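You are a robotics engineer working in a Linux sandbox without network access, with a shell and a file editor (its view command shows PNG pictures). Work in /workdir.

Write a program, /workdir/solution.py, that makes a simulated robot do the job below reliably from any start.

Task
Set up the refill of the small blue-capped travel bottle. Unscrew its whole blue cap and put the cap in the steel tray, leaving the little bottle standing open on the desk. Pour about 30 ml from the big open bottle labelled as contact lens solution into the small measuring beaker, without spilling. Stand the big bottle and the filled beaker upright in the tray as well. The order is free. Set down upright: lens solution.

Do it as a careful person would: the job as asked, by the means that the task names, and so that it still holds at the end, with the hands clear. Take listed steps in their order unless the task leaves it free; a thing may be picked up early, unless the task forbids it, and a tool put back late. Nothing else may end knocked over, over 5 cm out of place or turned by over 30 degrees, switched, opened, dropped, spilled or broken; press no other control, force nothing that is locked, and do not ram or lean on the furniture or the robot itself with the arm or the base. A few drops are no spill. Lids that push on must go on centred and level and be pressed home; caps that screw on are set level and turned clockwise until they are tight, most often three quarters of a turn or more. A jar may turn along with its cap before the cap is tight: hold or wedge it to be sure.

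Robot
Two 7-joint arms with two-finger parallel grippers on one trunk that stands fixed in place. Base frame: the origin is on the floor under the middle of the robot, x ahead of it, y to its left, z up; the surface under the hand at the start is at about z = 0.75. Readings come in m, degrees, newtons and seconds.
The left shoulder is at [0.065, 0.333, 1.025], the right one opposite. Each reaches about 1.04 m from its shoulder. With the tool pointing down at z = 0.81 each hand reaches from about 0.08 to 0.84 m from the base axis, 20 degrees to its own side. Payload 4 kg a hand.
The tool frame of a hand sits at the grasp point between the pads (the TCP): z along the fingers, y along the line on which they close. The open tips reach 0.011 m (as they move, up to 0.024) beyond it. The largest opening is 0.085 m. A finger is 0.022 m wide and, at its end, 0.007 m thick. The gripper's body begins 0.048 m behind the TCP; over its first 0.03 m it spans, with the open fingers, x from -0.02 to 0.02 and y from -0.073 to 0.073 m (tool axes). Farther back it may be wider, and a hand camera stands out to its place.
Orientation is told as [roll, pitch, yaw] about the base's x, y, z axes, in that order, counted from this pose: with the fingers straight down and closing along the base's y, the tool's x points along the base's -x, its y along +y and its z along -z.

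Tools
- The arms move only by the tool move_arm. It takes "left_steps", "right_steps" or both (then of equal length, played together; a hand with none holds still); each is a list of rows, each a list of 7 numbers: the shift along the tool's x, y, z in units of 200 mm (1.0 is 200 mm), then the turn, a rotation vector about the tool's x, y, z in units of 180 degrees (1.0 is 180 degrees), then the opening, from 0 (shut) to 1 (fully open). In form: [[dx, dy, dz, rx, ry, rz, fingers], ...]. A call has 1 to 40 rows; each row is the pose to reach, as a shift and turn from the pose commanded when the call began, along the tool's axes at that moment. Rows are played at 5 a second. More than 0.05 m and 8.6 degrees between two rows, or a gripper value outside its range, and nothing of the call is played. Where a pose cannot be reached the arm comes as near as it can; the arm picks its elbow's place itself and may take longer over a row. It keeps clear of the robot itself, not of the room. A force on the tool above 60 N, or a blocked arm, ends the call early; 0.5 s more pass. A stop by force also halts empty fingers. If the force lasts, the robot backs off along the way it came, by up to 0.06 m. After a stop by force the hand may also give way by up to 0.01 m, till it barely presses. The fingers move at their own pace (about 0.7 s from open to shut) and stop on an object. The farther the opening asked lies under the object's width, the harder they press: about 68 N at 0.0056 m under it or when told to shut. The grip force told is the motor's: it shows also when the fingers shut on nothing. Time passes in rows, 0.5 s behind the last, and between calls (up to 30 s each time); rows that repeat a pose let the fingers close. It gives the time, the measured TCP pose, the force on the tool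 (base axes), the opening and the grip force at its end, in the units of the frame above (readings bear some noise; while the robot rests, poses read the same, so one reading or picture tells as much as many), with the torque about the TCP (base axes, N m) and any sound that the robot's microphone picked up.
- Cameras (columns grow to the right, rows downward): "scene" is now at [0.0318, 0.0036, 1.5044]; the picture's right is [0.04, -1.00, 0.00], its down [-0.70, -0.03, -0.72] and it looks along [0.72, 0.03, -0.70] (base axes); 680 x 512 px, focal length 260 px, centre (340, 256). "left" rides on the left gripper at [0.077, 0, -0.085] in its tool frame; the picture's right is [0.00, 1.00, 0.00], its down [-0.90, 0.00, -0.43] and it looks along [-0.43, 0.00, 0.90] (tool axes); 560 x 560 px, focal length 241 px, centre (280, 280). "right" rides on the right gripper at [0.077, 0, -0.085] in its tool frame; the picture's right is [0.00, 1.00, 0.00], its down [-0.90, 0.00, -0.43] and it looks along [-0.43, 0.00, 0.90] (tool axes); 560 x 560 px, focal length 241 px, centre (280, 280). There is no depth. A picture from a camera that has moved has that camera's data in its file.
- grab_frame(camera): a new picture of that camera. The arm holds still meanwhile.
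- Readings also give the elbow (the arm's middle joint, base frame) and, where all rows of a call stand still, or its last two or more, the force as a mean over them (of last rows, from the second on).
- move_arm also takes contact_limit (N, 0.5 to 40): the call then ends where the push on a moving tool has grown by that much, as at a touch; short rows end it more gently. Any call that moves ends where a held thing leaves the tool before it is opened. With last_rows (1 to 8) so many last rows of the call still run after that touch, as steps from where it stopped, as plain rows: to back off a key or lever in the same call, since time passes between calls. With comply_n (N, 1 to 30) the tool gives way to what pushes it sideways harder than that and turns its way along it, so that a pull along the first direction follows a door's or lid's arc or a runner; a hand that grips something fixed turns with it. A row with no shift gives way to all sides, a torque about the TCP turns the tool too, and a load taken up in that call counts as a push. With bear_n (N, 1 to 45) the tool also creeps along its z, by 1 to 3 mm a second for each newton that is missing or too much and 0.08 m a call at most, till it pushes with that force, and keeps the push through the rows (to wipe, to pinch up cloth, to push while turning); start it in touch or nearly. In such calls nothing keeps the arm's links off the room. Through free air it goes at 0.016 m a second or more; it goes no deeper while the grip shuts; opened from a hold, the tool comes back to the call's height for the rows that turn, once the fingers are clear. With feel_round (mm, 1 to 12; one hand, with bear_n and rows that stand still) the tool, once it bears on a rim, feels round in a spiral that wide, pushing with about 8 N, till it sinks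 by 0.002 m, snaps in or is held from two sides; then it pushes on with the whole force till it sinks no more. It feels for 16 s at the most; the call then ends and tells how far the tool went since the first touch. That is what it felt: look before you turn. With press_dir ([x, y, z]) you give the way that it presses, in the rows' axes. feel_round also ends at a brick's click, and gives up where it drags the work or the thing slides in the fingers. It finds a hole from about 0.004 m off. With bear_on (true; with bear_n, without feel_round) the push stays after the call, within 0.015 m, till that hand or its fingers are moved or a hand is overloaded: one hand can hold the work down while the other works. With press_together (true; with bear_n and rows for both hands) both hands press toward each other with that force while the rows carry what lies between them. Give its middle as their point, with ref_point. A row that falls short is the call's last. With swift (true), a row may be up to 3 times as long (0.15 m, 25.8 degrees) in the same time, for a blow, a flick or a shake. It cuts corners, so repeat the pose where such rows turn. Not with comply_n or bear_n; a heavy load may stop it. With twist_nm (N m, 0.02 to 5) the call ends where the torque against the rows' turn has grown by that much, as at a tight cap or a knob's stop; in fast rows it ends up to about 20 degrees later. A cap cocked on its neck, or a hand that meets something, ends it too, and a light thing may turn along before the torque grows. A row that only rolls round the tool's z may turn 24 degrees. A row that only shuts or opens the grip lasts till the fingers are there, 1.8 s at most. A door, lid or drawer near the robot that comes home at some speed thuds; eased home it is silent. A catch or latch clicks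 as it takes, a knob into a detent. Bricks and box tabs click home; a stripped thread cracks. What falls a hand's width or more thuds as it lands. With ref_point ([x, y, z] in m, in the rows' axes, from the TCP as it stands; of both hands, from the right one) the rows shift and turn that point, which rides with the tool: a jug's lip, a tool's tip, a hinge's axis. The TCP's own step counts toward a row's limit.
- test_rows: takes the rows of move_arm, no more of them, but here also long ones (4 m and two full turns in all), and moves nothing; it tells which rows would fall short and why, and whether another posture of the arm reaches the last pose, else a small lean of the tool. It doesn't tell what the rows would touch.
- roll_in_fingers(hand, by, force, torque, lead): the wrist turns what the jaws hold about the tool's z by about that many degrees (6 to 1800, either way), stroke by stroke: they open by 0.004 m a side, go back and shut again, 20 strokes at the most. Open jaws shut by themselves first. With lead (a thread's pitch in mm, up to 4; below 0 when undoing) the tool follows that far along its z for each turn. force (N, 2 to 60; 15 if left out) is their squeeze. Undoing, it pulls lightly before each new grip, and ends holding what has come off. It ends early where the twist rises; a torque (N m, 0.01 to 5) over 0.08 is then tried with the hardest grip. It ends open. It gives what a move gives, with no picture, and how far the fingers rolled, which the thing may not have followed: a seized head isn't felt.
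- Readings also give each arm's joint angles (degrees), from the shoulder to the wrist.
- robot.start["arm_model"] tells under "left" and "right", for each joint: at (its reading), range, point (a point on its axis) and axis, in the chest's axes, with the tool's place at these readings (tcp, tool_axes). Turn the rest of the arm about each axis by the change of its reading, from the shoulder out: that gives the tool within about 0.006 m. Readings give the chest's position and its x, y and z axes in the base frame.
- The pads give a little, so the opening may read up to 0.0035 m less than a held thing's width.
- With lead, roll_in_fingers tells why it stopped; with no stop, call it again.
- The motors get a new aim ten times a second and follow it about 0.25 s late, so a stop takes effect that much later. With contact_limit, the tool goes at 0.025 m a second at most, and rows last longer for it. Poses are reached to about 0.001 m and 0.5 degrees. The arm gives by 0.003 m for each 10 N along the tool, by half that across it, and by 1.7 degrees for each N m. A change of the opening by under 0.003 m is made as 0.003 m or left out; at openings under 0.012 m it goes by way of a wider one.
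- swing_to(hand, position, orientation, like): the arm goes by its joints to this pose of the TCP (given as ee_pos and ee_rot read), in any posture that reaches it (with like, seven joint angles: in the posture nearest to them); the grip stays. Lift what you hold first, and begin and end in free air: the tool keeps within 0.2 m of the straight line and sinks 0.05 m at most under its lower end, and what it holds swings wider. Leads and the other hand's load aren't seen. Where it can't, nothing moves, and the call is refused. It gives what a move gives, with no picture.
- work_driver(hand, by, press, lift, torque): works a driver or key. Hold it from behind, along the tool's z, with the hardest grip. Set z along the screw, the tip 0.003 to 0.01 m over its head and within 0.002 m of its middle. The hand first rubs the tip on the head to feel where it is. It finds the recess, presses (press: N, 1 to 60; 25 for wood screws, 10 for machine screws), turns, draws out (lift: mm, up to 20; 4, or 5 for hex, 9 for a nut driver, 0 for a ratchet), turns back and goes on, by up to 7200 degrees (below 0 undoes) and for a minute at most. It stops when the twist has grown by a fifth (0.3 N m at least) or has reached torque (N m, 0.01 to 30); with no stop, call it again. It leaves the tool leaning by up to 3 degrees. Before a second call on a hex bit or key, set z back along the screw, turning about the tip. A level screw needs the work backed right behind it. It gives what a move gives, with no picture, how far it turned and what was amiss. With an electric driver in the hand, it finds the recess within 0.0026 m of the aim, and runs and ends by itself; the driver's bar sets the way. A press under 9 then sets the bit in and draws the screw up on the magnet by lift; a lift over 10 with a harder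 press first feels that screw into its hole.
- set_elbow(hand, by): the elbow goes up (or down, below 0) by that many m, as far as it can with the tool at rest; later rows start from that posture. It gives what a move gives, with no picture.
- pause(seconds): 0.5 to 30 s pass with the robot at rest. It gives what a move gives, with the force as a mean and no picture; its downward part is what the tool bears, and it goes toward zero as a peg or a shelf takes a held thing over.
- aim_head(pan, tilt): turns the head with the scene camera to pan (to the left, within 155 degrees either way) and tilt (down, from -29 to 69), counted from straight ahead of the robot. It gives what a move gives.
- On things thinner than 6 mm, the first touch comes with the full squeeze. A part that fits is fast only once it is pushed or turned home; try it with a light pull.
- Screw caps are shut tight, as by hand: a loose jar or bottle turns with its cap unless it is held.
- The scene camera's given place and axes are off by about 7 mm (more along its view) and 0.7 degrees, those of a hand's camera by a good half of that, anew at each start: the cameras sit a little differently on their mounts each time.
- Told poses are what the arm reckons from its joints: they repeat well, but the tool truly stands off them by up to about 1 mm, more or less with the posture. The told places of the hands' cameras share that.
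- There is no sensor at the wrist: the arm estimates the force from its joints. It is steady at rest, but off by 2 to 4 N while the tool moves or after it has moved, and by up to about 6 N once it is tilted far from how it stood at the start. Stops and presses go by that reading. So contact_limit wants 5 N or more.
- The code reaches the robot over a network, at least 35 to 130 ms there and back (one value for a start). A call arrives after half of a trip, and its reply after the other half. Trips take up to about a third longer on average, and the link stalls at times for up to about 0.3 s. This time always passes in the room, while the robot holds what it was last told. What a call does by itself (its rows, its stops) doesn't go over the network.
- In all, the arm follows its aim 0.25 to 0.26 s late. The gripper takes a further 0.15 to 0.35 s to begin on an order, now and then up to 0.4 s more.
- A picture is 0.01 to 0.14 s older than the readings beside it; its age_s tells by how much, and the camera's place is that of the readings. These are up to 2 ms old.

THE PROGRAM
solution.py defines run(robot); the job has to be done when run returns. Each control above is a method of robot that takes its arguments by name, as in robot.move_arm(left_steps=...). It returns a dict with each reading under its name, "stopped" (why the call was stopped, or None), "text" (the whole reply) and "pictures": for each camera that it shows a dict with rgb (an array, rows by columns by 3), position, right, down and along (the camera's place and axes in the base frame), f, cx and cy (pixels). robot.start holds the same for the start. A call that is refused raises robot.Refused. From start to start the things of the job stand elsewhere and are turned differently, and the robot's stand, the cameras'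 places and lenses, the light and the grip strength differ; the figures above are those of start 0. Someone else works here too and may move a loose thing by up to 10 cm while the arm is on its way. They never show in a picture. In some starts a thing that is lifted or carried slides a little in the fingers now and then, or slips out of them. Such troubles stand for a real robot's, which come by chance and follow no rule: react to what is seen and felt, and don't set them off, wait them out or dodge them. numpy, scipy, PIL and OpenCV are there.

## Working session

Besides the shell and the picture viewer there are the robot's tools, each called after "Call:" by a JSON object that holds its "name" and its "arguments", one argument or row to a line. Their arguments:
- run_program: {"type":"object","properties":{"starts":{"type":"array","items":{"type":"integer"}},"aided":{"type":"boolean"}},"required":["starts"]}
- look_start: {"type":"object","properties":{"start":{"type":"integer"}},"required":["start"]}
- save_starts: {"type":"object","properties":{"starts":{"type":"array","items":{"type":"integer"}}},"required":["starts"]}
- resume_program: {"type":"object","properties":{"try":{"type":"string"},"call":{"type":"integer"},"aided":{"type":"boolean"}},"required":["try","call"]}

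Start 0 reads:
time_s: 0.0
left_ee_pos: [0.4233, 0.3417, 1.132]
left_ee_rot: [0.0, -0.1, 0.0]
left_wrist_force: [0.0, 0.0, 0.0]
left_moment: [0.0, 0.0, 0.0]
left_finger_gap: 0.0851
left_finger_force: 0.0
left_joint angles: [61.4, 17.6, 87.0, 85.3, -17.7, 93.5, -155.7]
left_elbow: [0.1341, 0.2179, 1.4239]
right_ee_pos: [0.4531, -0.0795, 1.0981]
right_ee_rot: [0.1, 0.0, 0.0]
right_wrist_force: [0.0, 0.0, 0.0]
right_moment: [0.0, 0.0, 0.0]
right_finger_gap: 0.0851
right_finger_force: 0.1
right_joint angles: [19.9, 22.5, -20.0, 70.0, 7.5, 88.6, 141.3]
right_elbow: [0.2121, -0.2808, 1.414]
chest position: [-0.0, -0.0002, 1.0248]
chest axes: [[1.0, 0.0, 0.0], [0.0, 1.0, 0.0], [0.0, 0.0, 1.0]]
head pan, tilt: [2.3, 44.1]
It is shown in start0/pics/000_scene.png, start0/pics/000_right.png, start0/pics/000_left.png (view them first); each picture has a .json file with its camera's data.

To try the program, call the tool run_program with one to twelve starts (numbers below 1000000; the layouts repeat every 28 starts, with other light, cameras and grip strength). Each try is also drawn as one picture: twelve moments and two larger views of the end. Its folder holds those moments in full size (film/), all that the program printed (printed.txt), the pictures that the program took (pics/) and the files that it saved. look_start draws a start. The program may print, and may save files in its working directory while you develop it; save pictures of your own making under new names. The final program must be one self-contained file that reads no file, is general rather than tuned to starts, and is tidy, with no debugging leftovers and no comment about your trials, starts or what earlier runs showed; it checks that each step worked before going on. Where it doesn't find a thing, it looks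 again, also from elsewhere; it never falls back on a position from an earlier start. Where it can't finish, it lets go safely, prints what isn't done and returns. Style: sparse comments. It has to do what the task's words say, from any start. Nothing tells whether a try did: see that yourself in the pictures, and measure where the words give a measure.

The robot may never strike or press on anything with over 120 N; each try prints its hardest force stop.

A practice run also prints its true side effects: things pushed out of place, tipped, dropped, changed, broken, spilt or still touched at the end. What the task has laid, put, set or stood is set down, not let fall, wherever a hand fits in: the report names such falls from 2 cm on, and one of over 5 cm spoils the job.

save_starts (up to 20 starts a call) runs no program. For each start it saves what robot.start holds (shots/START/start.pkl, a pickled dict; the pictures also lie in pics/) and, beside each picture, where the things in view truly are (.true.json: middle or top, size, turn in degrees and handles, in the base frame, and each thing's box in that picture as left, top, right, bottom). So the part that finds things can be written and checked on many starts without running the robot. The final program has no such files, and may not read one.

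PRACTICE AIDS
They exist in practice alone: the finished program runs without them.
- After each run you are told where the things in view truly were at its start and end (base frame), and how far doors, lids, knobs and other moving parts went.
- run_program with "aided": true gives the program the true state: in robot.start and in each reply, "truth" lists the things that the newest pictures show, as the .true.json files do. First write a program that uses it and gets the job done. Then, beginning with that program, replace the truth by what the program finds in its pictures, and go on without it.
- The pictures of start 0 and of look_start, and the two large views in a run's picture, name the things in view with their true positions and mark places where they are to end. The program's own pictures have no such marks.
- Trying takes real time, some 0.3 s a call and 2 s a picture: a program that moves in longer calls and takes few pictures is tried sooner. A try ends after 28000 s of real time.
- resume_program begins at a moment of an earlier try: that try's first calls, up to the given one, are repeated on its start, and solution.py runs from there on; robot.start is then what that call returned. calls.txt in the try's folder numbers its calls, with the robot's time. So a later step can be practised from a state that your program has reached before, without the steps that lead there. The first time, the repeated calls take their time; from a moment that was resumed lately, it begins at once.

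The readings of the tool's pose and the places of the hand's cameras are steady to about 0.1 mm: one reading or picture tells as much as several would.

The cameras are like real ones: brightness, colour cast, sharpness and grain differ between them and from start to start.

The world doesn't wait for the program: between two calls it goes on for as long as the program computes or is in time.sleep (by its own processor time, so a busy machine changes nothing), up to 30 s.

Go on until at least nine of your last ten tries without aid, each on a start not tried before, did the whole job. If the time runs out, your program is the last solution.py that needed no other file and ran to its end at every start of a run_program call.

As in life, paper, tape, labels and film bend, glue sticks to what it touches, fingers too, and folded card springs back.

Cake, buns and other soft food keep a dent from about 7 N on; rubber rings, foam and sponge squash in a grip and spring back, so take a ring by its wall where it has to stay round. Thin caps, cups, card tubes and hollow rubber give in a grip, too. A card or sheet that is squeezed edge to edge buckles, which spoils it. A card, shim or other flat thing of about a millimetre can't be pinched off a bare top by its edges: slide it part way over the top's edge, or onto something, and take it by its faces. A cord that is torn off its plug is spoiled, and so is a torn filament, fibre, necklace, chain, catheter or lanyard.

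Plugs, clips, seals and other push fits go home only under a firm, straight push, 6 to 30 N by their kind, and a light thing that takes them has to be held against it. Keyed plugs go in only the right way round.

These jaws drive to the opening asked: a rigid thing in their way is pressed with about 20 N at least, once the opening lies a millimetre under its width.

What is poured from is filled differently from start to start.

```bash
cd /workdir; ls -laR . | head -50; cat start0/pics/*.json; nproc; free -g; python3 -c "import cv2, scipy, numpy; print(cv2.__version__, scipy.__version__, numpy.__version__)"
```

```text
.:
total 16
drwxr-xr-x  4 agent agent 4096 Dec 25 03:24 .
drwxr-xr-x 22 root  root  4096 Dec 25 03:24 ..
drwxr-xr-x  2 agent agent 4096 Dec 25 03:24 pics
drwxr-xr-x  3 agent agent 4096 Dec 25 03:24 start0

./pics:
total 8
drwxr-xr-x 2 agent agent 4096 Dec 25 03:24 .
drwxr-xr-x 4 agent agent 4096 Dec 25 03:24 ..

./start0:
total 12
drwxr-xr-x 3 agent agent 4096 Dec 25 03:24 .
drwxr-xr-x 4 agent agent 4096 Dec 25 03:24 ..
drwxr-xr-x 2 agent agent 4096 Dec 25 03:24 pics

./start0/pics:
total 1152
drwxr-xr-x 2 agent agent   4096 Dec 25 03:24 .
drwxr-xr-x 3 agent agent   4096 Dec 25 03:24 ..
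-rw-r--r-- 1 agent agent    191 Jan  1  1970 000_left.json
-rw-r--r-- 1 agent agent 349002 Jan  1  1970 000_left.png
-rw-r--r-- 1 agent agent    193 Jan  1  1970 000_right.json
-rw-r--r-- 1 agent agent 382118 Jan  1  1970 000_right.png
-rw-r--r-- 1 agent agent    197 Jan  1  1970 000_scene.json
-rw-r--r-- 1 agent agent 420964 Jan  1  1970 000_scene.png
{"position": [0.3453, 0.3413, 1.216], "right": [-0.001, 1.0, -0.0002], "down": [0.9023, 0.001, 0.431], "along": [0.431, 0.0001, -0.9023], "f": 241.3, "cx": 280.0, "cy": 280.0, "age_s": 0.021}{"position": [0.3764, -0.0791, 1.1833], "right": [0.0001, 1.0, 0.0012], "down": [0.903, -0.0005, 0.4297], "along": [0.4297, 0.001, -0.903], "f": 241.3, "cx": 280.0, "cy": 280.0, "age_s": 0.028}{"position": [0.0318, 0.0036, 1.5044], "right": [0.0409, -0.9992, 0.0], "down": [-0.6959, -0.0285, -0.7176], "along": [0.717, 0.0293, -0.6965], "f": 259.8, "cx": 340.0, "cy": 256.0, "age_s": 0.024}2
               total        used        free      shared  buff/cache   available
Mem:               3           0           3           0           0           3
Swap:              0           0           0
4.12.0 1.16.1 2.3.5
```

View /workdir/start0/pics/000_scene.png

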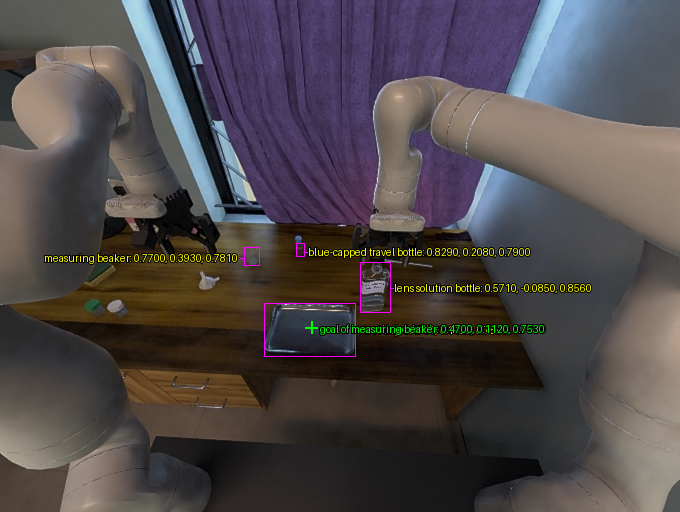

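View /workdir/start0/pics/000_right.png

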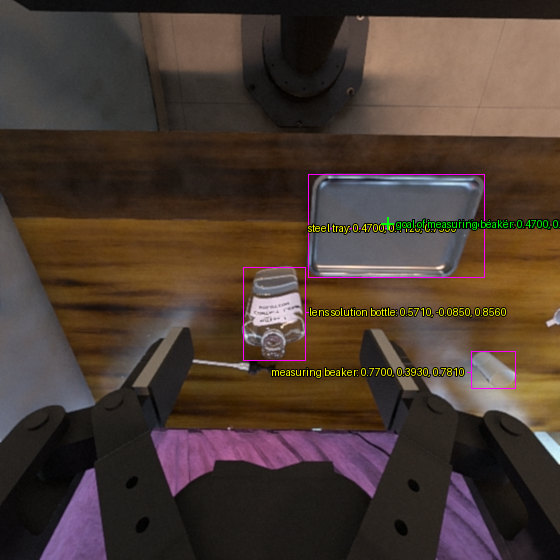

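View /workdir/start0/pics/000_left.png

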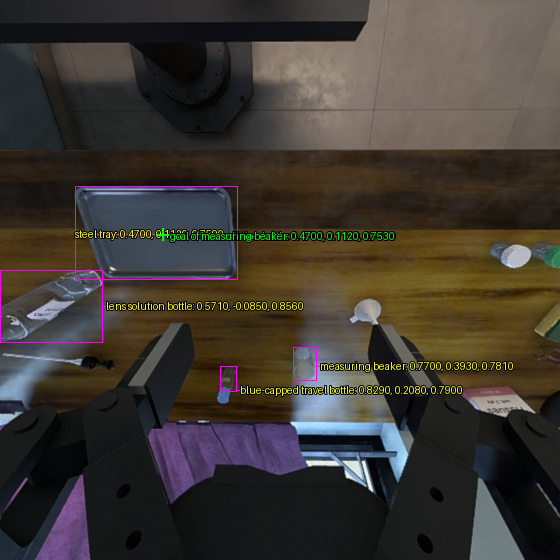

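Call:
{"name": "save_starts", "arguments": {
  "starts": [0,1,2,3,4,5,6,7,8,9,10,11,12,13,14,15,16,17,18,19]
}}

```text
shots/0: start.pkl, pics/000_scene.true.json, pics/000_right.true.json, pics/000_left.true.json
shots/1: start.pkl, pics/000_scene.true.json, pics/000_right.true.json, pics/000_left.true.json
shots/2: start.pkl, pics/000_scene.true.json, pics/000_right.true.json, pics/000_left.true.json
shots/3: start.pkl, pics/000_scene.true.json, pics/000_right.true.json, pics/000_left.true.json
shots/4: start.pkl, pics/000_scene.true.json, pics/000_right.true.json, pics/000_left.true.json
shots/5: start.pkl, pics/000_scene.true.json, pics/000_right.true.json, pics/000_left.true.json
shots/6: start.pkl, pics/000_scene.true.json, pics/000_right.true.json, pics/000_left.true.json
shots/7: start.pkl, pics/000_scene.true.json, pics/000_right.true.json, pics/000_left.true.json
shots/8: start.pkl, pics/000_scene.true.json, pics/000_right.true.json, pics/000_left.true.json
shots/9: start.pkl, pics/000_scene.true.json, pics/000_right.true.json, pics/000_left.true.json
shots/10: start.pkl, pics/000_scene.true.json, pics/000_right.true.json, pics/000_left.true.json
shots/11: start.pkl, pics/000_scene.true.json, pics/000_right.true.json, pics/000_left.true.json
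shots/12: start.pkl, pics/000_scene.true.json, pics/000_right.true.json, pics/000_left.true.json
shots/13: start.pkl, pics/000_scene.true.json, pics/000_right.true.json, pics/000_left.true.json
shots/14: start.pkl, pics/000_scene.true.json, pics/000_right.true.json, pics/000_left.true.json
shots/15: start.pkl, pics/000_scene.true.json, pics/000_right.true.json, pics/000_left.true.json
shots/16: start.pkl, pics/000_scene.true.json, pics/000_right.true.json, pics/000_left.true.json
shots/17: start.pkl, pics/000_scene.true.json, pics/000_right.true.json, pics/000_left.true.json
shots/18: start.pkl, pics/000_scene.true.json, pics/000_right.true.json, pics/000_left.true.json
shots/19: start.pkl, pics/000_scene.true.json, pics/000_right.true.json, pics/000_left.true.json
```

```bash
cd /workdir; ls -R shots/0; cat shots/0/pics/000_scene.true.json; echo; cat shots/0/pics/000_left.true.json; echo; python3 -c "
import pickle, pprint, numpy as np
s=pickle.load(open('shots/0/start.pkl','rb'))
for k,v in s.items():
    if k=='pictures':
        for c,p in v.items(): print(c,{a:(b if a!='rgb' else b.shape) for a,b in p.items()})
    else: print(k, v)
"
```

```text
shots/0:
pics
start.pkl

shots/0/pics:
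000_left.json
000_left.png
000_left.true.json
000_right.json
000_right.png
000_right.true.json
000_scene.json
000_scene.png
000_scene.true.json
{"time_s": 0.0, "things": [{"name": "blue-capped travel bottle", "centre": [0.829, 0.208, 0.79], "size": [0.028, 0.028, 0.08], "yaw": -80.0, "tilt": 0, "foot_top_z": [0.75, 0.83], "box": [296, 243, 304, 256]}, {"name": "steel tray", "top": [0.47, 0.112, 0.753], "size": [0.24, 0.14], "yaw": -92.0}, {"name": "lens solution bottle", "centre": [0.571, -0.085, 0.856], "size": [0.082, 0.043, 0.212], "yaw": 100.0, "tilt": 0, "foot_top_z": [0.75, 0.962], "box": [360, 262, 390, 312]}, {"name": "measuring beaker", "centre": [0.77, 0.393, 0.781], "size": [0.05, 0.05, 0.062], "yaw": 45.0, "tilt": 0, "foot_top_z": [0.75, 0.812], "box": [244, 247, 259, 265]}, {"name": "steel tray", "centre": [0.47, 0.112, 0.759], "size": [0.27, 0.17, 0.018], "yaw": -90.0, "tilt": 0, "foot_top_z": [0.75, 0.768], "box": [264, 303, 355, 356]}]}
{"time_s": 0.0, "things": [{"name": "blue-capped travel bottle", "centre": [0.829, 0.208, 0.79], "size": [0.028, 0.028, 0.08], "yaw": -80.0, "tilt": 0, "foot_top_z": [0.75, 0.83], "box": [220, 366, 236, 391]}, {"name": "steel tray", "top": [0.47, 0.112, 0.753], "size": [0.24, 0.14], "yaw": -92.0}, {"name": "lens solution bottle", "centre": [0.571, -0.085, 0.856], "size": [0.082, 0.043, 0.212], "yaw": 100.0, "tilt": 0, "foot_top_z": [0.75, 0.962], "box": [0, 270, 102, 342]}, {"name": "measuring beaker", "centre": [0.77, 0.393, 0.781], "size": [0.05, 0.05, 0.062], "yaw": 45.0, "tilt": 0, "foot_top_z": [0.75, 0.812], "box": [293, 347, 316, 380]}, {"name": "steel tray", "centre": [0.47, 0.112, 0.759], "size": [0.27, 0.17, 0.018], "yaw": -90.0, "tilt": 0, "foot_top_z": [0.75, 0.768], "box": [75, 186, 237, 279]}]}
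stopped None
text time_s: 0.0
left_ee_pos: [0.4233, 0.3417, 1.132]
left_ee_rot: [0.0, -0.1, 0.0]
left_wrist_force: [0.0, 0.0, 0.0]
left_moment: [0.0, 0.0, 0.0]
left_finger_gap: 0.0851
left_finger_force: 0.0
left_joint angles: [61.4, 17.6, 87.0, 85.3, -17.7, 93.5, -155.7]
left_elbow: [0.1341, 0.2179, 1.4239]
right_ee_pos: [0.4531, -0.0795, 1.0981]
right_ee_rot: [0.1, 0.0, 0.0]
right_wrist_force: [0.0, 0.0, 0.0]
right_moment: [0.0, 0.0, 0.0]
right_finger_gap: 0.0851
right_finger_force: 0.1
right_joint angles: [19.9, 22.5, -20.0, 70.0, 7.5, 88.6, 141.3]
right_elbow: [0.2121, -0.2808, 1.414]
chest position: [-0.0, -0.0002, 1.0248]
chest axes: [[1.0, 0.0, 0.0], [0.0, 1.0, 0.0], [0.0, 0.0, 1.0]]
head pan, tilt: [2.3, 44.1]
time_s 0.0
left_ee_pos [0.4233, 0.3417, 1.132]
left_ee_rot [0.0, -0.1, 0.0]
left_wrist_force [0.0, 0.0, 0.0]
left_moment [0.0, 0.0, 0.0]
left_finger_gap 0.0851
left_finger_force 0.0
left_joint angles [61.4, 17.6, 87.0, 85.3, -17.7, 93.5, -155.7]
left_elbow [0.1341, 0.2179, 1.4239]
right_ee_pos [0.4531, -0.0795, 1.0981]
right_ee_rot [0.1, 0.0, 0.0]
right_wrist_force [0.0, 0.0, 0.0]
right_moment [0.0, 0.0, 0.0]
right_finger_gap 0.0851
right_finger_force 0.1
right_joint angles [19.9, 22.5, -20.0, 70.0, 7.5, 88.6, 141.3]
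right_elbow [0.2121, -0.2808, 1.414]
chest position [-0.0, -0.0002, 1.0248]
chest axes [[1.0, 0.0, 0.0], [0.0, 1.0, 0.0], [0.0, 0.0, 1.0]]
head pan, tilt [2.3, 44.1]
scene {'position': array([0.0318, 0.0036, 1.5044]), 'right': array([ 0.0409, -0.9992,  0.    ]), 'down': array([-0.6959, -0.0285, -0.7176]), 'along': array([ 0.717 ,  0.0293, -0.6965]), 'f': 259.8, 'cx': 340.0, 'cy': 256.0, 'age_s': 0.024, 'rgb': (512, 680, 3)}
right {'position': array([ 0.3764, -0.0791,  1.1833]), 'right': array([1.0e-04, 1.0e+00, 1.2e-03]), 'down': array([ 9.030e-01, -5.000e-04,  4.297e-01]), 'along': array([ 0.4297,  0.001 , -0.903 ]), 'f': 241.3, 'cx': 280.0, 'cy': 280.0, 'age_s': 0.028, 'rgb': (560, 560, 3)}
left {'position': array([0.3453, 0.3413, 1.216 ]), 'right': array([-1.e-03,  1.e+00, -2.e-04]), 'down': array([0.9023, 0.001 , 0.431 ]), 'along': array([ 4.310e-01,  1.000e-04, -9.023e-01]), 'f': 241.3, 'cx': 280.0, 'cy': 280.0, 'age_s': 0.021, 'rgb': (560, 560, 3)}
arm_model {'left': {'at': [61.37, 17.62, 86.98, 85.31, -17.7, 93.46, -155.7], 'range': [[-175.0, 175.0], [-126.0, 126.0], [-175.0, 175.0], [2.0, 145.0], [-175.0, 175.0], [-117.0, 117.0], [-175.0, 175.0]], 'point': [[0.06, 0.33, -0.1284], [0.0647, 0.3326, 0.0], [0.1008, 0.2797, 0.2005], [0.134, 0.2183, 0.3991], [0.3261, 0.2986, 0.4101], [0.4225, 0.342, 0.4167], [0.4229, 0.3417, 0.2492]], 'axis': [[0.0, 0.0, -1.0], [0.8778, 0.4791, 0.0], [0.1451, -0.2657, 0.9531], [-0.4098, 0.8606, 0.3023], [0.9094, 0.4113, 0.062], [-0.412, 0.9112, -0.0012], [0.002, -0.0004, -1.0]], 'slides': [False, False, False, False, False, False, False], 'tcp': [0.4232, 0.3417, 0.1072], 'tool_axes': [[-1.0, -0.0006, -0.002], [-0.0006, 1.0, -0.0004], [0.002, -0.0004, -1.0]]}, 'right': {'at': [19.93, 22.55, -19.98, 70.04, 7.51, 88.61, 141.31], 'range':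 [[-175.0, 175.0], [-126.0, 126.0], [-175.0, 175.0], [2.0, 145.0], [-175.0, 175.0], [-117.0, 117.0], [-175.0, 175.0]], 'point': [[0.06, -0.33, -0.1284], [0.0618, -0.3351, 0.0], [0.1398, -0.3136, 0.1943], [0.2118, -0.2811, 0.3894], [0.3705, -0.146, 0.3854], [0.4531, -0.0797, 0.3829], [0.4531, -0.0794, 0.2155]], 'axis': [[0.0, 0.0, 1.0], [-0.3408, 0.9401, 0.0], [-0.3605, -0.1307, -0.9236], [-0.617, 0.776, 0.131], [-0.7806, -0.6246, 0.0234], [-0.6248, 0.7808, 0.0004], [-0.0004, -0.0009, 1.0]], 'slides': [False, False, False, False, False, False, False], 'tcp': [0.4531, -0.0793, 0.0734], 'tool_axes': [[-1.0, 0.0004, -0.0004], [0.0004, 1.0, 0.0009], [0.0004, 0.0009, -1.0]]}}
```

Call:
{"name": "save_starts", "arguments": {
  "starts": [20,21,22,23,24,25,26,27]
}}

```text
shots/20: start.pkl, pics/000_scene.true.json, pics/000_right.true.json, pics/000_left.true.json
shots/21: start.pkl, pics/000_scene.true.json, pics/000_right.true.json, pics/000_left.true.json
shots/22: start.pkl, pics/000_scene.true.json, pics/000_right.true.json, pics/000_left.true.json
shots/23: start.pkl, pics/000_scene.true.json, pics/000_right.true.json, pics/000_left.true.json
shots/24: start.pkl, pics/000_scene.true.json, pics/000_right.true.json, pics/000_left.true.json
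shots/25: start.pkl, pics/000_scene.true.json, pics/000_right.true.json, pics/000_left.true.json
shots/26: start.pkl, pics/000_scene.true.json, pics/000_right.true.json, pics/000_left.true.json
shots/27: start.pkl, pics/000_scene.true.json, pics/000_right.true.json, pics/000_left.true.json
```

```bash
cd /workdir; cat > tab.py <<'E'
import json,glob,pickle,sys
for s in range(28):
    d={}
    for f in glob.glob(f'shots/{s}/pics/*.true.json'):
        for t in json.load(open(f))['things']:
            if 'centre' in t: d[t['name']]=t
    st=pickle.load(open(f'shots/{s}/start.pkl','rb'))
    print(s, ' | '.join(f"{n[:6]} {t['centre']} {t['size']} y{t['yaw']}" for n,t in sorted(d.items())))
    print('     ',st['left_ee_pos'],st['left_ee_rot'],st['right_ee_pos'],st['right_ee_rot'],st['chest position'],st['head pan, tilt'],st['pictures']['scene']['f'],st['pictures']['left']['f'])
E
python3 tab.py
```

```text
0 blue-c [0.829, 0.208, 0.79] [0.028, 0.028, 0.08] y-80.0 | lens s [0.571, -0.085, 0.856] [0.082, 0.043, 0.212] y100.0 | measur [0.77, 0.393, 0.781] [0.05, 0.05, 0.062] y45.0 | steel  [0.47, 0.112, 0.759] [0.27, 0.17, 0.018] y-90.0
      [0.4233, 0.3417, 1.132] [0.0, -0.1, 0.0] [0.4531, -0.0795, 1.0981] [0.1, 0.0, 0.0] [-0.0, -0.0002, 1.0248] [2.3, 44.1] 259.8 241.3
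1 blue-c [0.879, 0.154, 0.79] [0.028, 0.028, 0.08] y-80.0 | lens s [0.741, -0.214, 0.856] [0.082, 0.043, 0.212] y-1.0 | measur [0.861, 0.011, 0.781] [0.05, 0.05, 0.062] y39.0 | steel  [0.52, 0.058, 0.759] [0.27, 0.17, 0.018] y-90.0
      [0.4161, 0.1954, 1.1152] [0.0, 0.0, 0.0] [0.4449, -0.1148, 1.1162] [0.1, 0.1, 0.0] [0.0001, 0.0001, 1.0248] [-7.3, 49.2] 277.4 241.3
2 blue-c [0.839, 0.045, 0.79] [0.028, 0.028, 0.08] y-80.0 | lens s [0.667, -0.009, 0.856] [0.082, 0.043, 0.212] y-85.0 | measur [0.767, 0.003, 0.781] [0.05, 0.05, 0.062] y61.0 | steel  [0.48, -0.05, 0.759] [0.27, 0.17, 0.018] y-90.0
      [0.4041, 0.2192, 1.1004] [0.0, 0.0, 0.0] [0.417, -0.1943, 1.0946] [0.1, -0.1, 0.0] [-0.0001, -0.0, 1.0247] [15.6, 46.8] 329.0 241.3
3 blue-c [0.879, 0.148, 0.79] [0.028, 0.028, 0.08] y-80.0 | lens s [0.632, -0.23, 0.856] [0.082, 0.043, 0.212] y43.0 | measur [0.812, 0.03, 0.781] [0.05, 0.05, 0.062] y61.0 | steel  [0.52, 0.052, 0.759] [0.27, 0.17, 0.018] y-90.0
      [0.4656, 0.2817, 1.0787] [0.0, -0.1, 0.0] [0.4368, -0.1436, 1.1089] [0.0, 0.0, 0.0] [-0.0001, 0.0, 1.0248] [-18.4, 51.5] 332.9 241.3
4 blue-c [0.929, 0.175, 0.79] [0.028, 0.028, 0.08] y-80.0 | lens s [0.671, 0.259, 0.856] [0.082, 0.043, 0.212] y172.0 | measur [0.843, 0.194, 0.781] [0.05, 0.05, 0.062] y97.0 | steel  [0.57, 0.079, 0.759] [0.27, 0.17, 0.018] y-90.0
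      [0.3917, 0.2403, 1.1164] [0.0, 0.0, 0.0] [0.4512, -0.0883, 1.0899] [0.0, 0.0, 0.0] [-0.0, 0.0001, 1.0247] [20.7, 50.7] 297.8 241.3
5 blue-c [0.829, -0.005, 0.79] [0.028, 0.028, 0.08] y-80.0 | lens s [0.79, -0.204, 0.856] [0.082, 0.043, 0.212] y-151.0 | measur [0.774, -0.069, 0.781] [0.05, 0.05, 0.062] y128.0 | screw  [0.709, -0.167, 0.767] [0.031, 0.031, 0.216] y-9.0 | steel  [0.47, -0.1, 0.759] [0.27, 0.17, 0.018] y-90.0
      [0.4275, 0.1692, 1.0969] [-0.1, 0.1, 0.1] [0.4669, -0.2773, 1.0892] [0.1, 0.2, 0.0] [-0.0, -0.0001, 1.0247] [0.1, 45.8] 329.3 241.3
6 blue-c [0.829, 0.116, 0.79] [0.028, 0.028, 0.08] y-80.0 | lens s [0.791, -0.06, 0.856] [0.082, 0.043, 0.212] y-59.0 | measur [0.647, 0.324, 0.781] [0.05, 0.05, 0.062] y89.0 | steel  [0.47, 0.02, 0.759] [0.27, 0.17, 0.018] y-90.0
      [0.4422, 0.3153, 1.1154] [0.1, 0.0, 0.0] [0.4548, -0.065, 1.1137] [0.1, 0.0, -0.1] [0.0001, -0.0001, 1.0247] [5.2, 48.5] 320.3 241.3
7 blue-c [0.829, 0.128, 0.79] [0.028, 0.028, 0.08] y-80.0 | funnel [0.65, 0.479, 0.781] [0.072, 0.057, 0.063] y-50.0 | lens s [0.692, -0.119, 0.856] [0.082, 0.043, 0.212] y-71.0 | measur [0.632, 0.179, 0.781] [0.05, 0.05, 0.062] y-32.0 | steel  [0.47, 0.033, 0.759] [0.27, 0.17, 0.018] y-90.0
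      [0.4687, 0.2758, 1.0721] [0.0, 0.0, 0.0] [0.3683, -0.0798, 1.1344] [0.0, 0.0, -0.2] [-0.0001, -0.0002, 1.0249] [-8.4, 45.3] 280.5 241.3
8 blue-c [0.831, -0.005, 0.79] [0.028, 0.028, 0.08] y-80.0 | lens s [0.717, -0.248, 0.856] [0.082, 0.043, 0.212] y131.0 | measur [0.596, 0.127, 0.781] [0.05, 0.05, 0.062] y80.0 | steel  [0.472, -0.1, 0.759] [0.27, 0.17, 0.018] y-90.0
      [0.4431, 0.1213, 1.123] [0.1, 0.0, 0.1] [0.4817, -0.2516, 1.0491] [0.1, -0.1, 0.0] [-0.0001, -0.0001, 1.0247] [-6.9, 56.0] 261.5 241.3
9 blue-c [0.829, 0.129, 0.79] [0.028, 0.028, 0.08] y-80.0 | funnel [0.65, 0.479, 0.781] [0.072, 0.057, 0.063] y-50.0 | lens c [0.5, 0.72, 0.777] [0.039, 0.039, 0.044] y-90.0 | lens s [0.6, -0.184, 0.856] [0.082, 0.043, 0.212] y-34.0 | measur [0.556, 0.275, 0.781] [0.05, 0.05, 0.062] y52.0 | steel  [0.47, 0.033, 0.759] [0.27, 0.17, 0.018] y-90.0 | white- [0.5, 0.72, 0.773] [0.032, 0.032, 0.046] y-90.0
      [0.514, 0.3863, 1.0641] [0.0, 0.1, -0.1] [0.4478, -0.106, 1.0711] [0.0, -0.1, -0.1] [0.0001, 0.0, 1.0246] [-12.2, 56.7] 275.5 241.3
10 blue-c [0.929, 0.004, 0.79] [0.028, 0.028, 0.08] y-80.0 | lens s [0.914, -0.236, 0.856] [0.082, 0.043, 0.212] y1.0 | measur [0.538, 0.153, 0.781] [0.05, 0.05, 0.062] y142.0 | steel  [0.57, -0.092, 0.759] [0.27, 0.17, 0.018] y-90.0
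      [0.3517, 0.1331, 1.153] [0.0, 0.0, 0.0] [0.4281, -0.1676, 1.1515] [0.0, -0.1, 0.0] [-0.0001, 0.0, 1.0247] [4.2, 41.2] 308.0 241.3
11 blue-c [0.879, -0.081, 0.79] [0.028, 0.028, 0.08] y-80.0 | lens s [0.82, -0.021, 0.856] [0.082, 0.043, 0.212] y102.0 | measur [0.792, -0.24, 0.781] [0.05, 0.05, 0.062] y-50.0 | screw  [0.745, -0.261, 0.767] [0.031, 0.031, 0.216] y-18.0 | steel  [0.52, -0.177, 0.759] [0.27, 0.17, 0.018] y-90.0
      [0.4524, 0.0838, 1.0773] [0.0, -0.1, 0.0] [0.4418, -0.3155, 1.0464] [0.0, 0.1, 0.0] [0.0, 0.0002, 1.0249] [-23.5, 47.1] 293.0 241.3
12 blue-c [0.852, 0.045, 0.79] [0.028, 0.028, 0.08] y-80.0 | lens s [0.751, -0.033, 0.856] [0.082, 0.043, 0.212] y55.0 | measur [0.557, 0.253, 0.781] [0.05, 0.05, 0.062] y130.0 | steel  [0.493, -0.05, 0.759] [0.27, 0.17, 0.018] y-90.0
      [0.4197, 0.1866, 1.0751] [0.0, 0.0, 0.0] [0.4379, -0.1397, 1.1195] [0.1, 0.0, 0.0] [0.0001, 0.0, 1.0246] [12.6, 50.6] 350.9 241.3
13 blue-c [0.929, 0.148, 0.79] [0.028, 0.028, 0.08] y-80.0 | lens s [0.878, -0.077, 0.856] [0.082, 0.043, 0.212] y-97.0 | measur [0.802, 0.112, 0.781] [0.05, 0.05, 0.062] y82.0 | steel  [0.57, 0.053, 0.759] [0.27, 0.17, 0.018] y-90.0
      [0.4605, 0.2885, 1.0956] [0.1, -0.2, -0.1] [0.4416, -0.1285, 1.0561] [-0.1, 0.0, 0.1] [-0.0001, -0.0001, 1.0248] [-3.8, 43.4] 272.9 241.3
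14 blue-c [0.944, 0.045, 0.79] [0.028, 0.028, 0.08] y-80.0 | lens s [0.94, -0.141, 0.856] [0.082, 0.043, 0.212] y103.0 | measur [0.798, -0.087, 0.781] [0.05, 0.05, 0.062] y84.0 | steel  [0.585, -0.05, 0.759] [0.27, 0.17, 0.018] y-90.0
      [0.4407, 0.1313, 1.0816] [0.0, -0.1, 0.0] [0.4123, -0.204, 1.0838] [0.0, -0.1, 0.0] [0.0, 0.0, 1.0247] [-25.4, 38.5] 266.8 241.3
15 blue-c [0.879, 0.101, 0.79] [0.028, 0.028, 0.08] y-80.0 | lens s [0.798, 0.041, 0.856] [0.082, 0.043, 0.212] y12.0 | measur [0.805, -0.062, 0.781] [0.05, 0.05, 0.062] y155.0 | steel  [0.52, 0.006, 0.759] [0.27, 0.17, 0.018] y-90.0
      [0.4199, 0.1875, 1.1395] [0.0, 0.0, 0.0] [0.4288, -0.1664, 1.1004] [0.1, 0.1, 0.0] [-0.0, 0.0002, 1.0247] [5.5, 53.1] 304.3 241.3
16 blue-c [0.829, -0.062, 0.79] [0.028, 0.028, 0.08] y-80.0 | lens s [0.847, -0.33, 0.856] [0.082, 0.043, 0.212] y7.0 | measur [0.84, 0.047, 0.781] [0.05, 0.05, 0.062] y-165.0 | steel  [0.47, -0.157, 0.759] [0.27, 0.17, 0.018] y-90.0
      [0.3677, 0.0823, 1.1442] [0.0, -0.1, 0.0] [0.4093, -0.2096, 1.1149] [0.0, 0.0, -0.1] [0.0, 0.0, 1.0249] [-15.8, 43.8] 271.5 241.3
17 blue-c [0.879, 0.218, 0.79] [0.028, 0.028, 0.08] y-80.0 | lens s [0.936, 0.071, 0.856] [0.082, 0.043, 0.212] y-70.0 | measur [0.891, 0.302, 0.781] [0.05, 0.05, 0.062] y65.0 | steel  [0.52, 0.123, 0.759] [0.27, 0.17, 0.018] y-90.0
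      [0.4574, 0.2928, 1.0829] [0.0, 0.0, -0.1] [0.3725, -0.0512, 1.0523] [0.0, -0.2, 0.0] [-0.0, -0.0001, 1.0247] [1.4, 51.1] 344.9 241.3
18 blue-c [0.806, 0.095, 0.79] [0.028, 0.028, 0.08] y-80.0 | lens s [0.705, -0.106, 0.856] [0.082, 0.043, 0.212] y118.0 | measur [0.716, 0.32, 0.781] [0.05, 0.05, 0.062] y85.0 | steel  [0.447, 0.0, 0.759] [0.27, 0.17, 0.018] y-90.0
      [0.3823, 0.2564, 1.1433] [-0.1, -0.1, 0.0] [0.4357, -0.1464, 1.0765] [0.0, 0.0, 0.0] [-0.0003, 0.0, 1.025] [-7.9, 50.1] 262.2 241.3
19 blue-c [0.929, 0.056, 0.79] [0.028, 0.028, 0.08] y-80.0 | lens s [0.849, -0.227, 0.856] [0.082, 0.043, 0.212] y-14.0 | measur [0.688, 0.266, 0.781] [0.05, 0.05, 0.062] y-123.0 | screw  [0.657, 0.01, 0.77] [0.031, 0.031, 0.216] y-166.0 | steel  [0.57, -0.04, 0.759] [0.27, 0.17, 0.018] y-90.0
      [0.3997, 0.2273, 1.1216] [0.0, 0.0, -0.1] [0.4311, -0.1611, 1.1228] [0.1, -0.1, -0.1] [0.0, 0.0, 1.0247] [4.1, 45.0] 304.1 241.3
20 blue-c [0.879, 0.228, 0.79] [0.028, 0.028, 0.08] y-80.0 | lens s [0.658, 0.165, 0.856] [0.082, 0.043, 0.212] y119.0 | measur [0.807, 0.121, 0.781] [0.05, 0.05, 0.062] y163.0 | steel  [0.52, 0.132, 0.759] [0.27, 0.17, 0.018] y-90.0
      [0.424, 0.34, 1.113] [0.0, -0.1, 0.0] [0.3751, -0.0294, 1.0907] [0.0, 0.0, 0.0] [0.0, -0.0, 1.0247] [1.3, 46.6] 286.5 241.3
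21 blue-c [0.829, 0.101, 0.79] [0.028, 0.028, 0.08] y-80.0 | funnel [0.65, 0.529, 0.781] [0.072, 0.057, 0.063] y-50.0 | lens s [0.618, 0.008, 0.856] [0.082, 0.043, 0.212] y-145.0 | measur [0.557, 0.34, 0.781] [0.05, 0.05, 0.062] y-80.0 | steel  [0.47, 0.005, 0.759] [0.27, 0.17, 0.018] y-90.0
      [0.4386, 0.3214, 1.0498] [0.0, 0.1, 0.0] [0.4464, -0.1098, 1.0634] [0.1, 0.1, -0.3] [0.0001, -0.0, 1.0248] [22.8, 50.8] 340.0 241.3
22 blue-c [0.83, -0.079, 0.79] [0.028, 0.028, 0.08] y-80.0 | lens s [0.861, -0.201, 0.856] [0.082, 0.043, 0.212] y146.0 | measur [0.517, 0.129, 0.781] [0.05, 0.05, 0.062] y32.0 | steel  [0.47, -0.176, 0.759] [0.27, 0.17, 0.018] y-90.0
      [0.4285, 0.1652, 1.1177] [0.1, -0.1, -0.4] [0.4458, -0.3112, 1.1105] [0.0, 0.0, -0.1] [-0.0001, -0.0001, 1.0248] [-18.0, 43.8] 308.7 241.3Traceback (most recent call last):
  File "/workdir/tab.py", line 8, in <module>
    print(s, ' | '.join(f"{n[:6]} {t['centre']} {t['size']} y{t['yaw']}" for n,t in sorted(d.items())))
             ~~~~~~~~~~^^^^^^^^^^^^^^^^^^^^^^^^^^^^^^^^^^^^^^^^^^^^^^^^^^^^^^^^^^^^^^^^^^^^^^^^^^^^^^^
  File "/workdir/tab.py", line 8, in <genexpr>
    print(s, ' | '.join(f"{n[:6]} {t['centre']} {t['size']} y{t['yaw']}" for n,t in sorted(d.items())))
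                                                 ~^^^^^^^^
KeyError: 'size'
```

```bash
cd /workdir; sed -i "s/{t\['size'\]} y{t\['yaw'\]}/{t.get('size')} y{t.get('yaw')}/" tab.py; python3 tab.py | tail -10; cat shots/23/pics/000_scene.true.json; cat > mont.py <<'E'
import sys,cv2,numpy as np
def mont(files,cols,out,scale=1.0,crop=None):
    ims=[]
    for f in files:
        im=cv2.imread(f)
        if crop: im=im[crop[1]:crop[3],crop[0]:crop[2]]
        im=cv2.resize(im,None,fx=scale,fy=scale,interpolation=cv2.INTER_CUBIC if scale>1 else cv2.INTER_AREA)
        cv2.putText(im,f[-28:],(3,14),0,0.45,(0,255,255),1)
        ims.append(im)
    h=max(i.shape[0] for i in ims);w=max(i.shape[1] for i in ims)
    rows=(len(ims)+cols-1)//cols
    M=np.zeros((rows*h,cols*w,3),np.uint8)
    for k,i in enumerate(ims): M[k//cols*h:k//cols*h+i.shape[0],k%cols*w:k%cols*w+i.shape[1]]=i
    cv2.imwrite(out,M)
if __name__=='__main__':
    mont(sys.argv[4:],int(sys.argv[2]),sys.argv[1],float(sys.argv[3]))
E
mkdir -p v; python3 mont.py v/a.png 3 1 shots/{1,2,3,4,5,6}/pics/000_scene.png; python3 mont.py v/b.png 3 1 shots/{1,2,3}/pics/000_left.png shots/{1,2,3}/pics/000_right.png
```

```text
23 blue-c [0.867, 0.095, 0.79] [0.028, 0.028, 0.08] y-80.0 | lens s [0.836, -0.163, 0.856] [0.082, 0.043, 0.212] y-126.0 | measur [0.856, 0.028, 0.781] [0.05, 0.05, 0.062] y-174.0 | pump h [0.707, -0.093, 0.764] None yNone | screw  [0.733, -0.224, 0.767] [0.031, 0.031, 0.216] y11.0 | steel  [0.508, 0.0, 0.759] [0.27, 0.17, 0.018] y-90.0
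      [0.4306, 0.1598, 1.0532] [0.0, 0.0, -0.3] [0.4363, -0.1445, 1.0693] [0.0, 0.0, 0.0] [0.0, 0.0, 1.0249] [-8.4, 52.6] 260.5 241.3
24 blue-c [0.829, 0.161, 0.79] [0.028, 0.028, 0.08] y-80.0 | lens s [0.769, -0.011, 0.856] [0.082, 0.043, 0.212] y-12.0 | measur [0.806, 0.298, 0.781] [0.05, 0.05, 0.062] y-122.0 | steel  [0.47, 0.065, 0.759] [0.27, 0.17, 0.018] y-90.0
      [0.3957, 0.2345, 1.14] [0.0, 0.0, 0.0] [0.4495, -0.0965, 1.1065] [0.0, -0.1, -0.1] [-0.0, 0.0001, 1.0248] [-8.3, 43.9] 280.7 241.3
25 blue-c [0.835, 0.045, 0.79] [0.028, 0.028, 0.08] y-80.0 | lens s [0.606, -0.339, 0.856] [0.082, 0.043, 0.212] y79.0 | measur [0.708, 0.111, 0.781] [0.05, 0.05, 0.062] y96.0 | steel  [0.476, -0.05, 0.759] [0.27, 0.17, 0.018] y-90.0
      [0.4845, 0.2461, 1.0661] [0.0, 0.0, 0.0] [0.4091, -0.2101, 1.0838] [0.0, -0.1, 0.0] [0.0, -0.0001, 1.0248] [-12.6, 58.2] 283.0 241.3
26 blue-c [0.879, 0.219, 0.79] [0.028, 0.028, 0.08] y-80.0 | lens s [0.906, -0.053, 0.856] [0.082, 0.043, 0.212] y146.0 | measur [0.776, 0.226, 0.781] [0.05, 0.05, 0.062] y-73.0 | steel  [0.52, 0.124, 0.759] [0.27, 0.17, 0.018] y-90.0
      [0.4438, 0.3145, 1.0438] [0.0, 0.0, 0.1] [0.369, -0.073, 1.1452] [0.0, 0.0, -0.1] [-0.0001, -0.0, 1.0249] [7.2, 47.4] 344.5 241.3
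27 blue-c [0.829, 0.145, 0.79] [0.028, 0.028, 0.08] y-80.0 | lens s [0.821, -0.062, 0.856] [0.082, 0.043, 0.212] y-103.0 | measur [0.803, 0.25, 0.781] [0.05, 0.05, 0.062] y-90.0 | screw  [0.768, -0.175, 0.767] [0.031, 0.031, 0.216] y173.0 | steel  [0.47, 0.049, 0.759] [0.27, 0.17, 0.018] y-90.0
      [0.435, 0.327, 1.1272] [0.0, -0.2, 0.0] [0.4537, -0.0749, 1.0714] [0.0, 0.0, 0.0] [0.0, -0.0, 1.0247] [-1.7, 54.9] 259.2 241.3
{"time_s": 0.0, "things": [{"name": "blue-capped travel bottle", "centre": [0.867, 0.095, 0.79], "size": [0.028, 0.028, 0.08], "yaw": -80.0, "tilt": 0, "foot_top_z": [0.75, 0.83], "box": [280, 198, 289, 212]}, {"name": "steel tray", "top": [0.508, 0.0, 0.753], "size": [0.24, 0.14], "yaw": -92.0}, {"name": "lens solution bottle", "centre": [0.836, -0.163, 0.856], "size": [0.082, 0.043, 0.212], "yaw": -126.0, "tilt": 0, "foot_top_z": [0.75, 0.962], "box": [338, 161, 358, 207]}, {"name": "measuring beaker", "centre": [0.856, 0.028, 0.781], "size": [0.05, 0.05, 0.062], "yaw": -174.0, "tilt": 0, "foot_top_z": [0.75, 0.812], "box": [294, 194, 307, 213]}, {"name": "steel tray", "centre": [0.508, 0.0, 0.759], "size": [0.27, 0.17, 0.018], "yaw": -90.0, "tilt": 0, "foot_top_z": [0.75, 0.768], "box": [274, 251, 361, 305]}, {"name": "pump head", "centre": [0.707, -0.093, 0.764], "moves": "slides", "axis": [0.18, -0.98, 0.01], "now": -0.0, "shut_open": [0.0, 0.013], "box": [333, 227, 342, 238]}, {"name": "screw pump", "centre": [0.733, -0.224, 0.767], "size": [0.031, 0.031, 0.216], "yaw": 11.0, "tilt": 91, "foot_top_z": [0.744, 0.789], "box": [341, 218, 380, 232]}]}
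```

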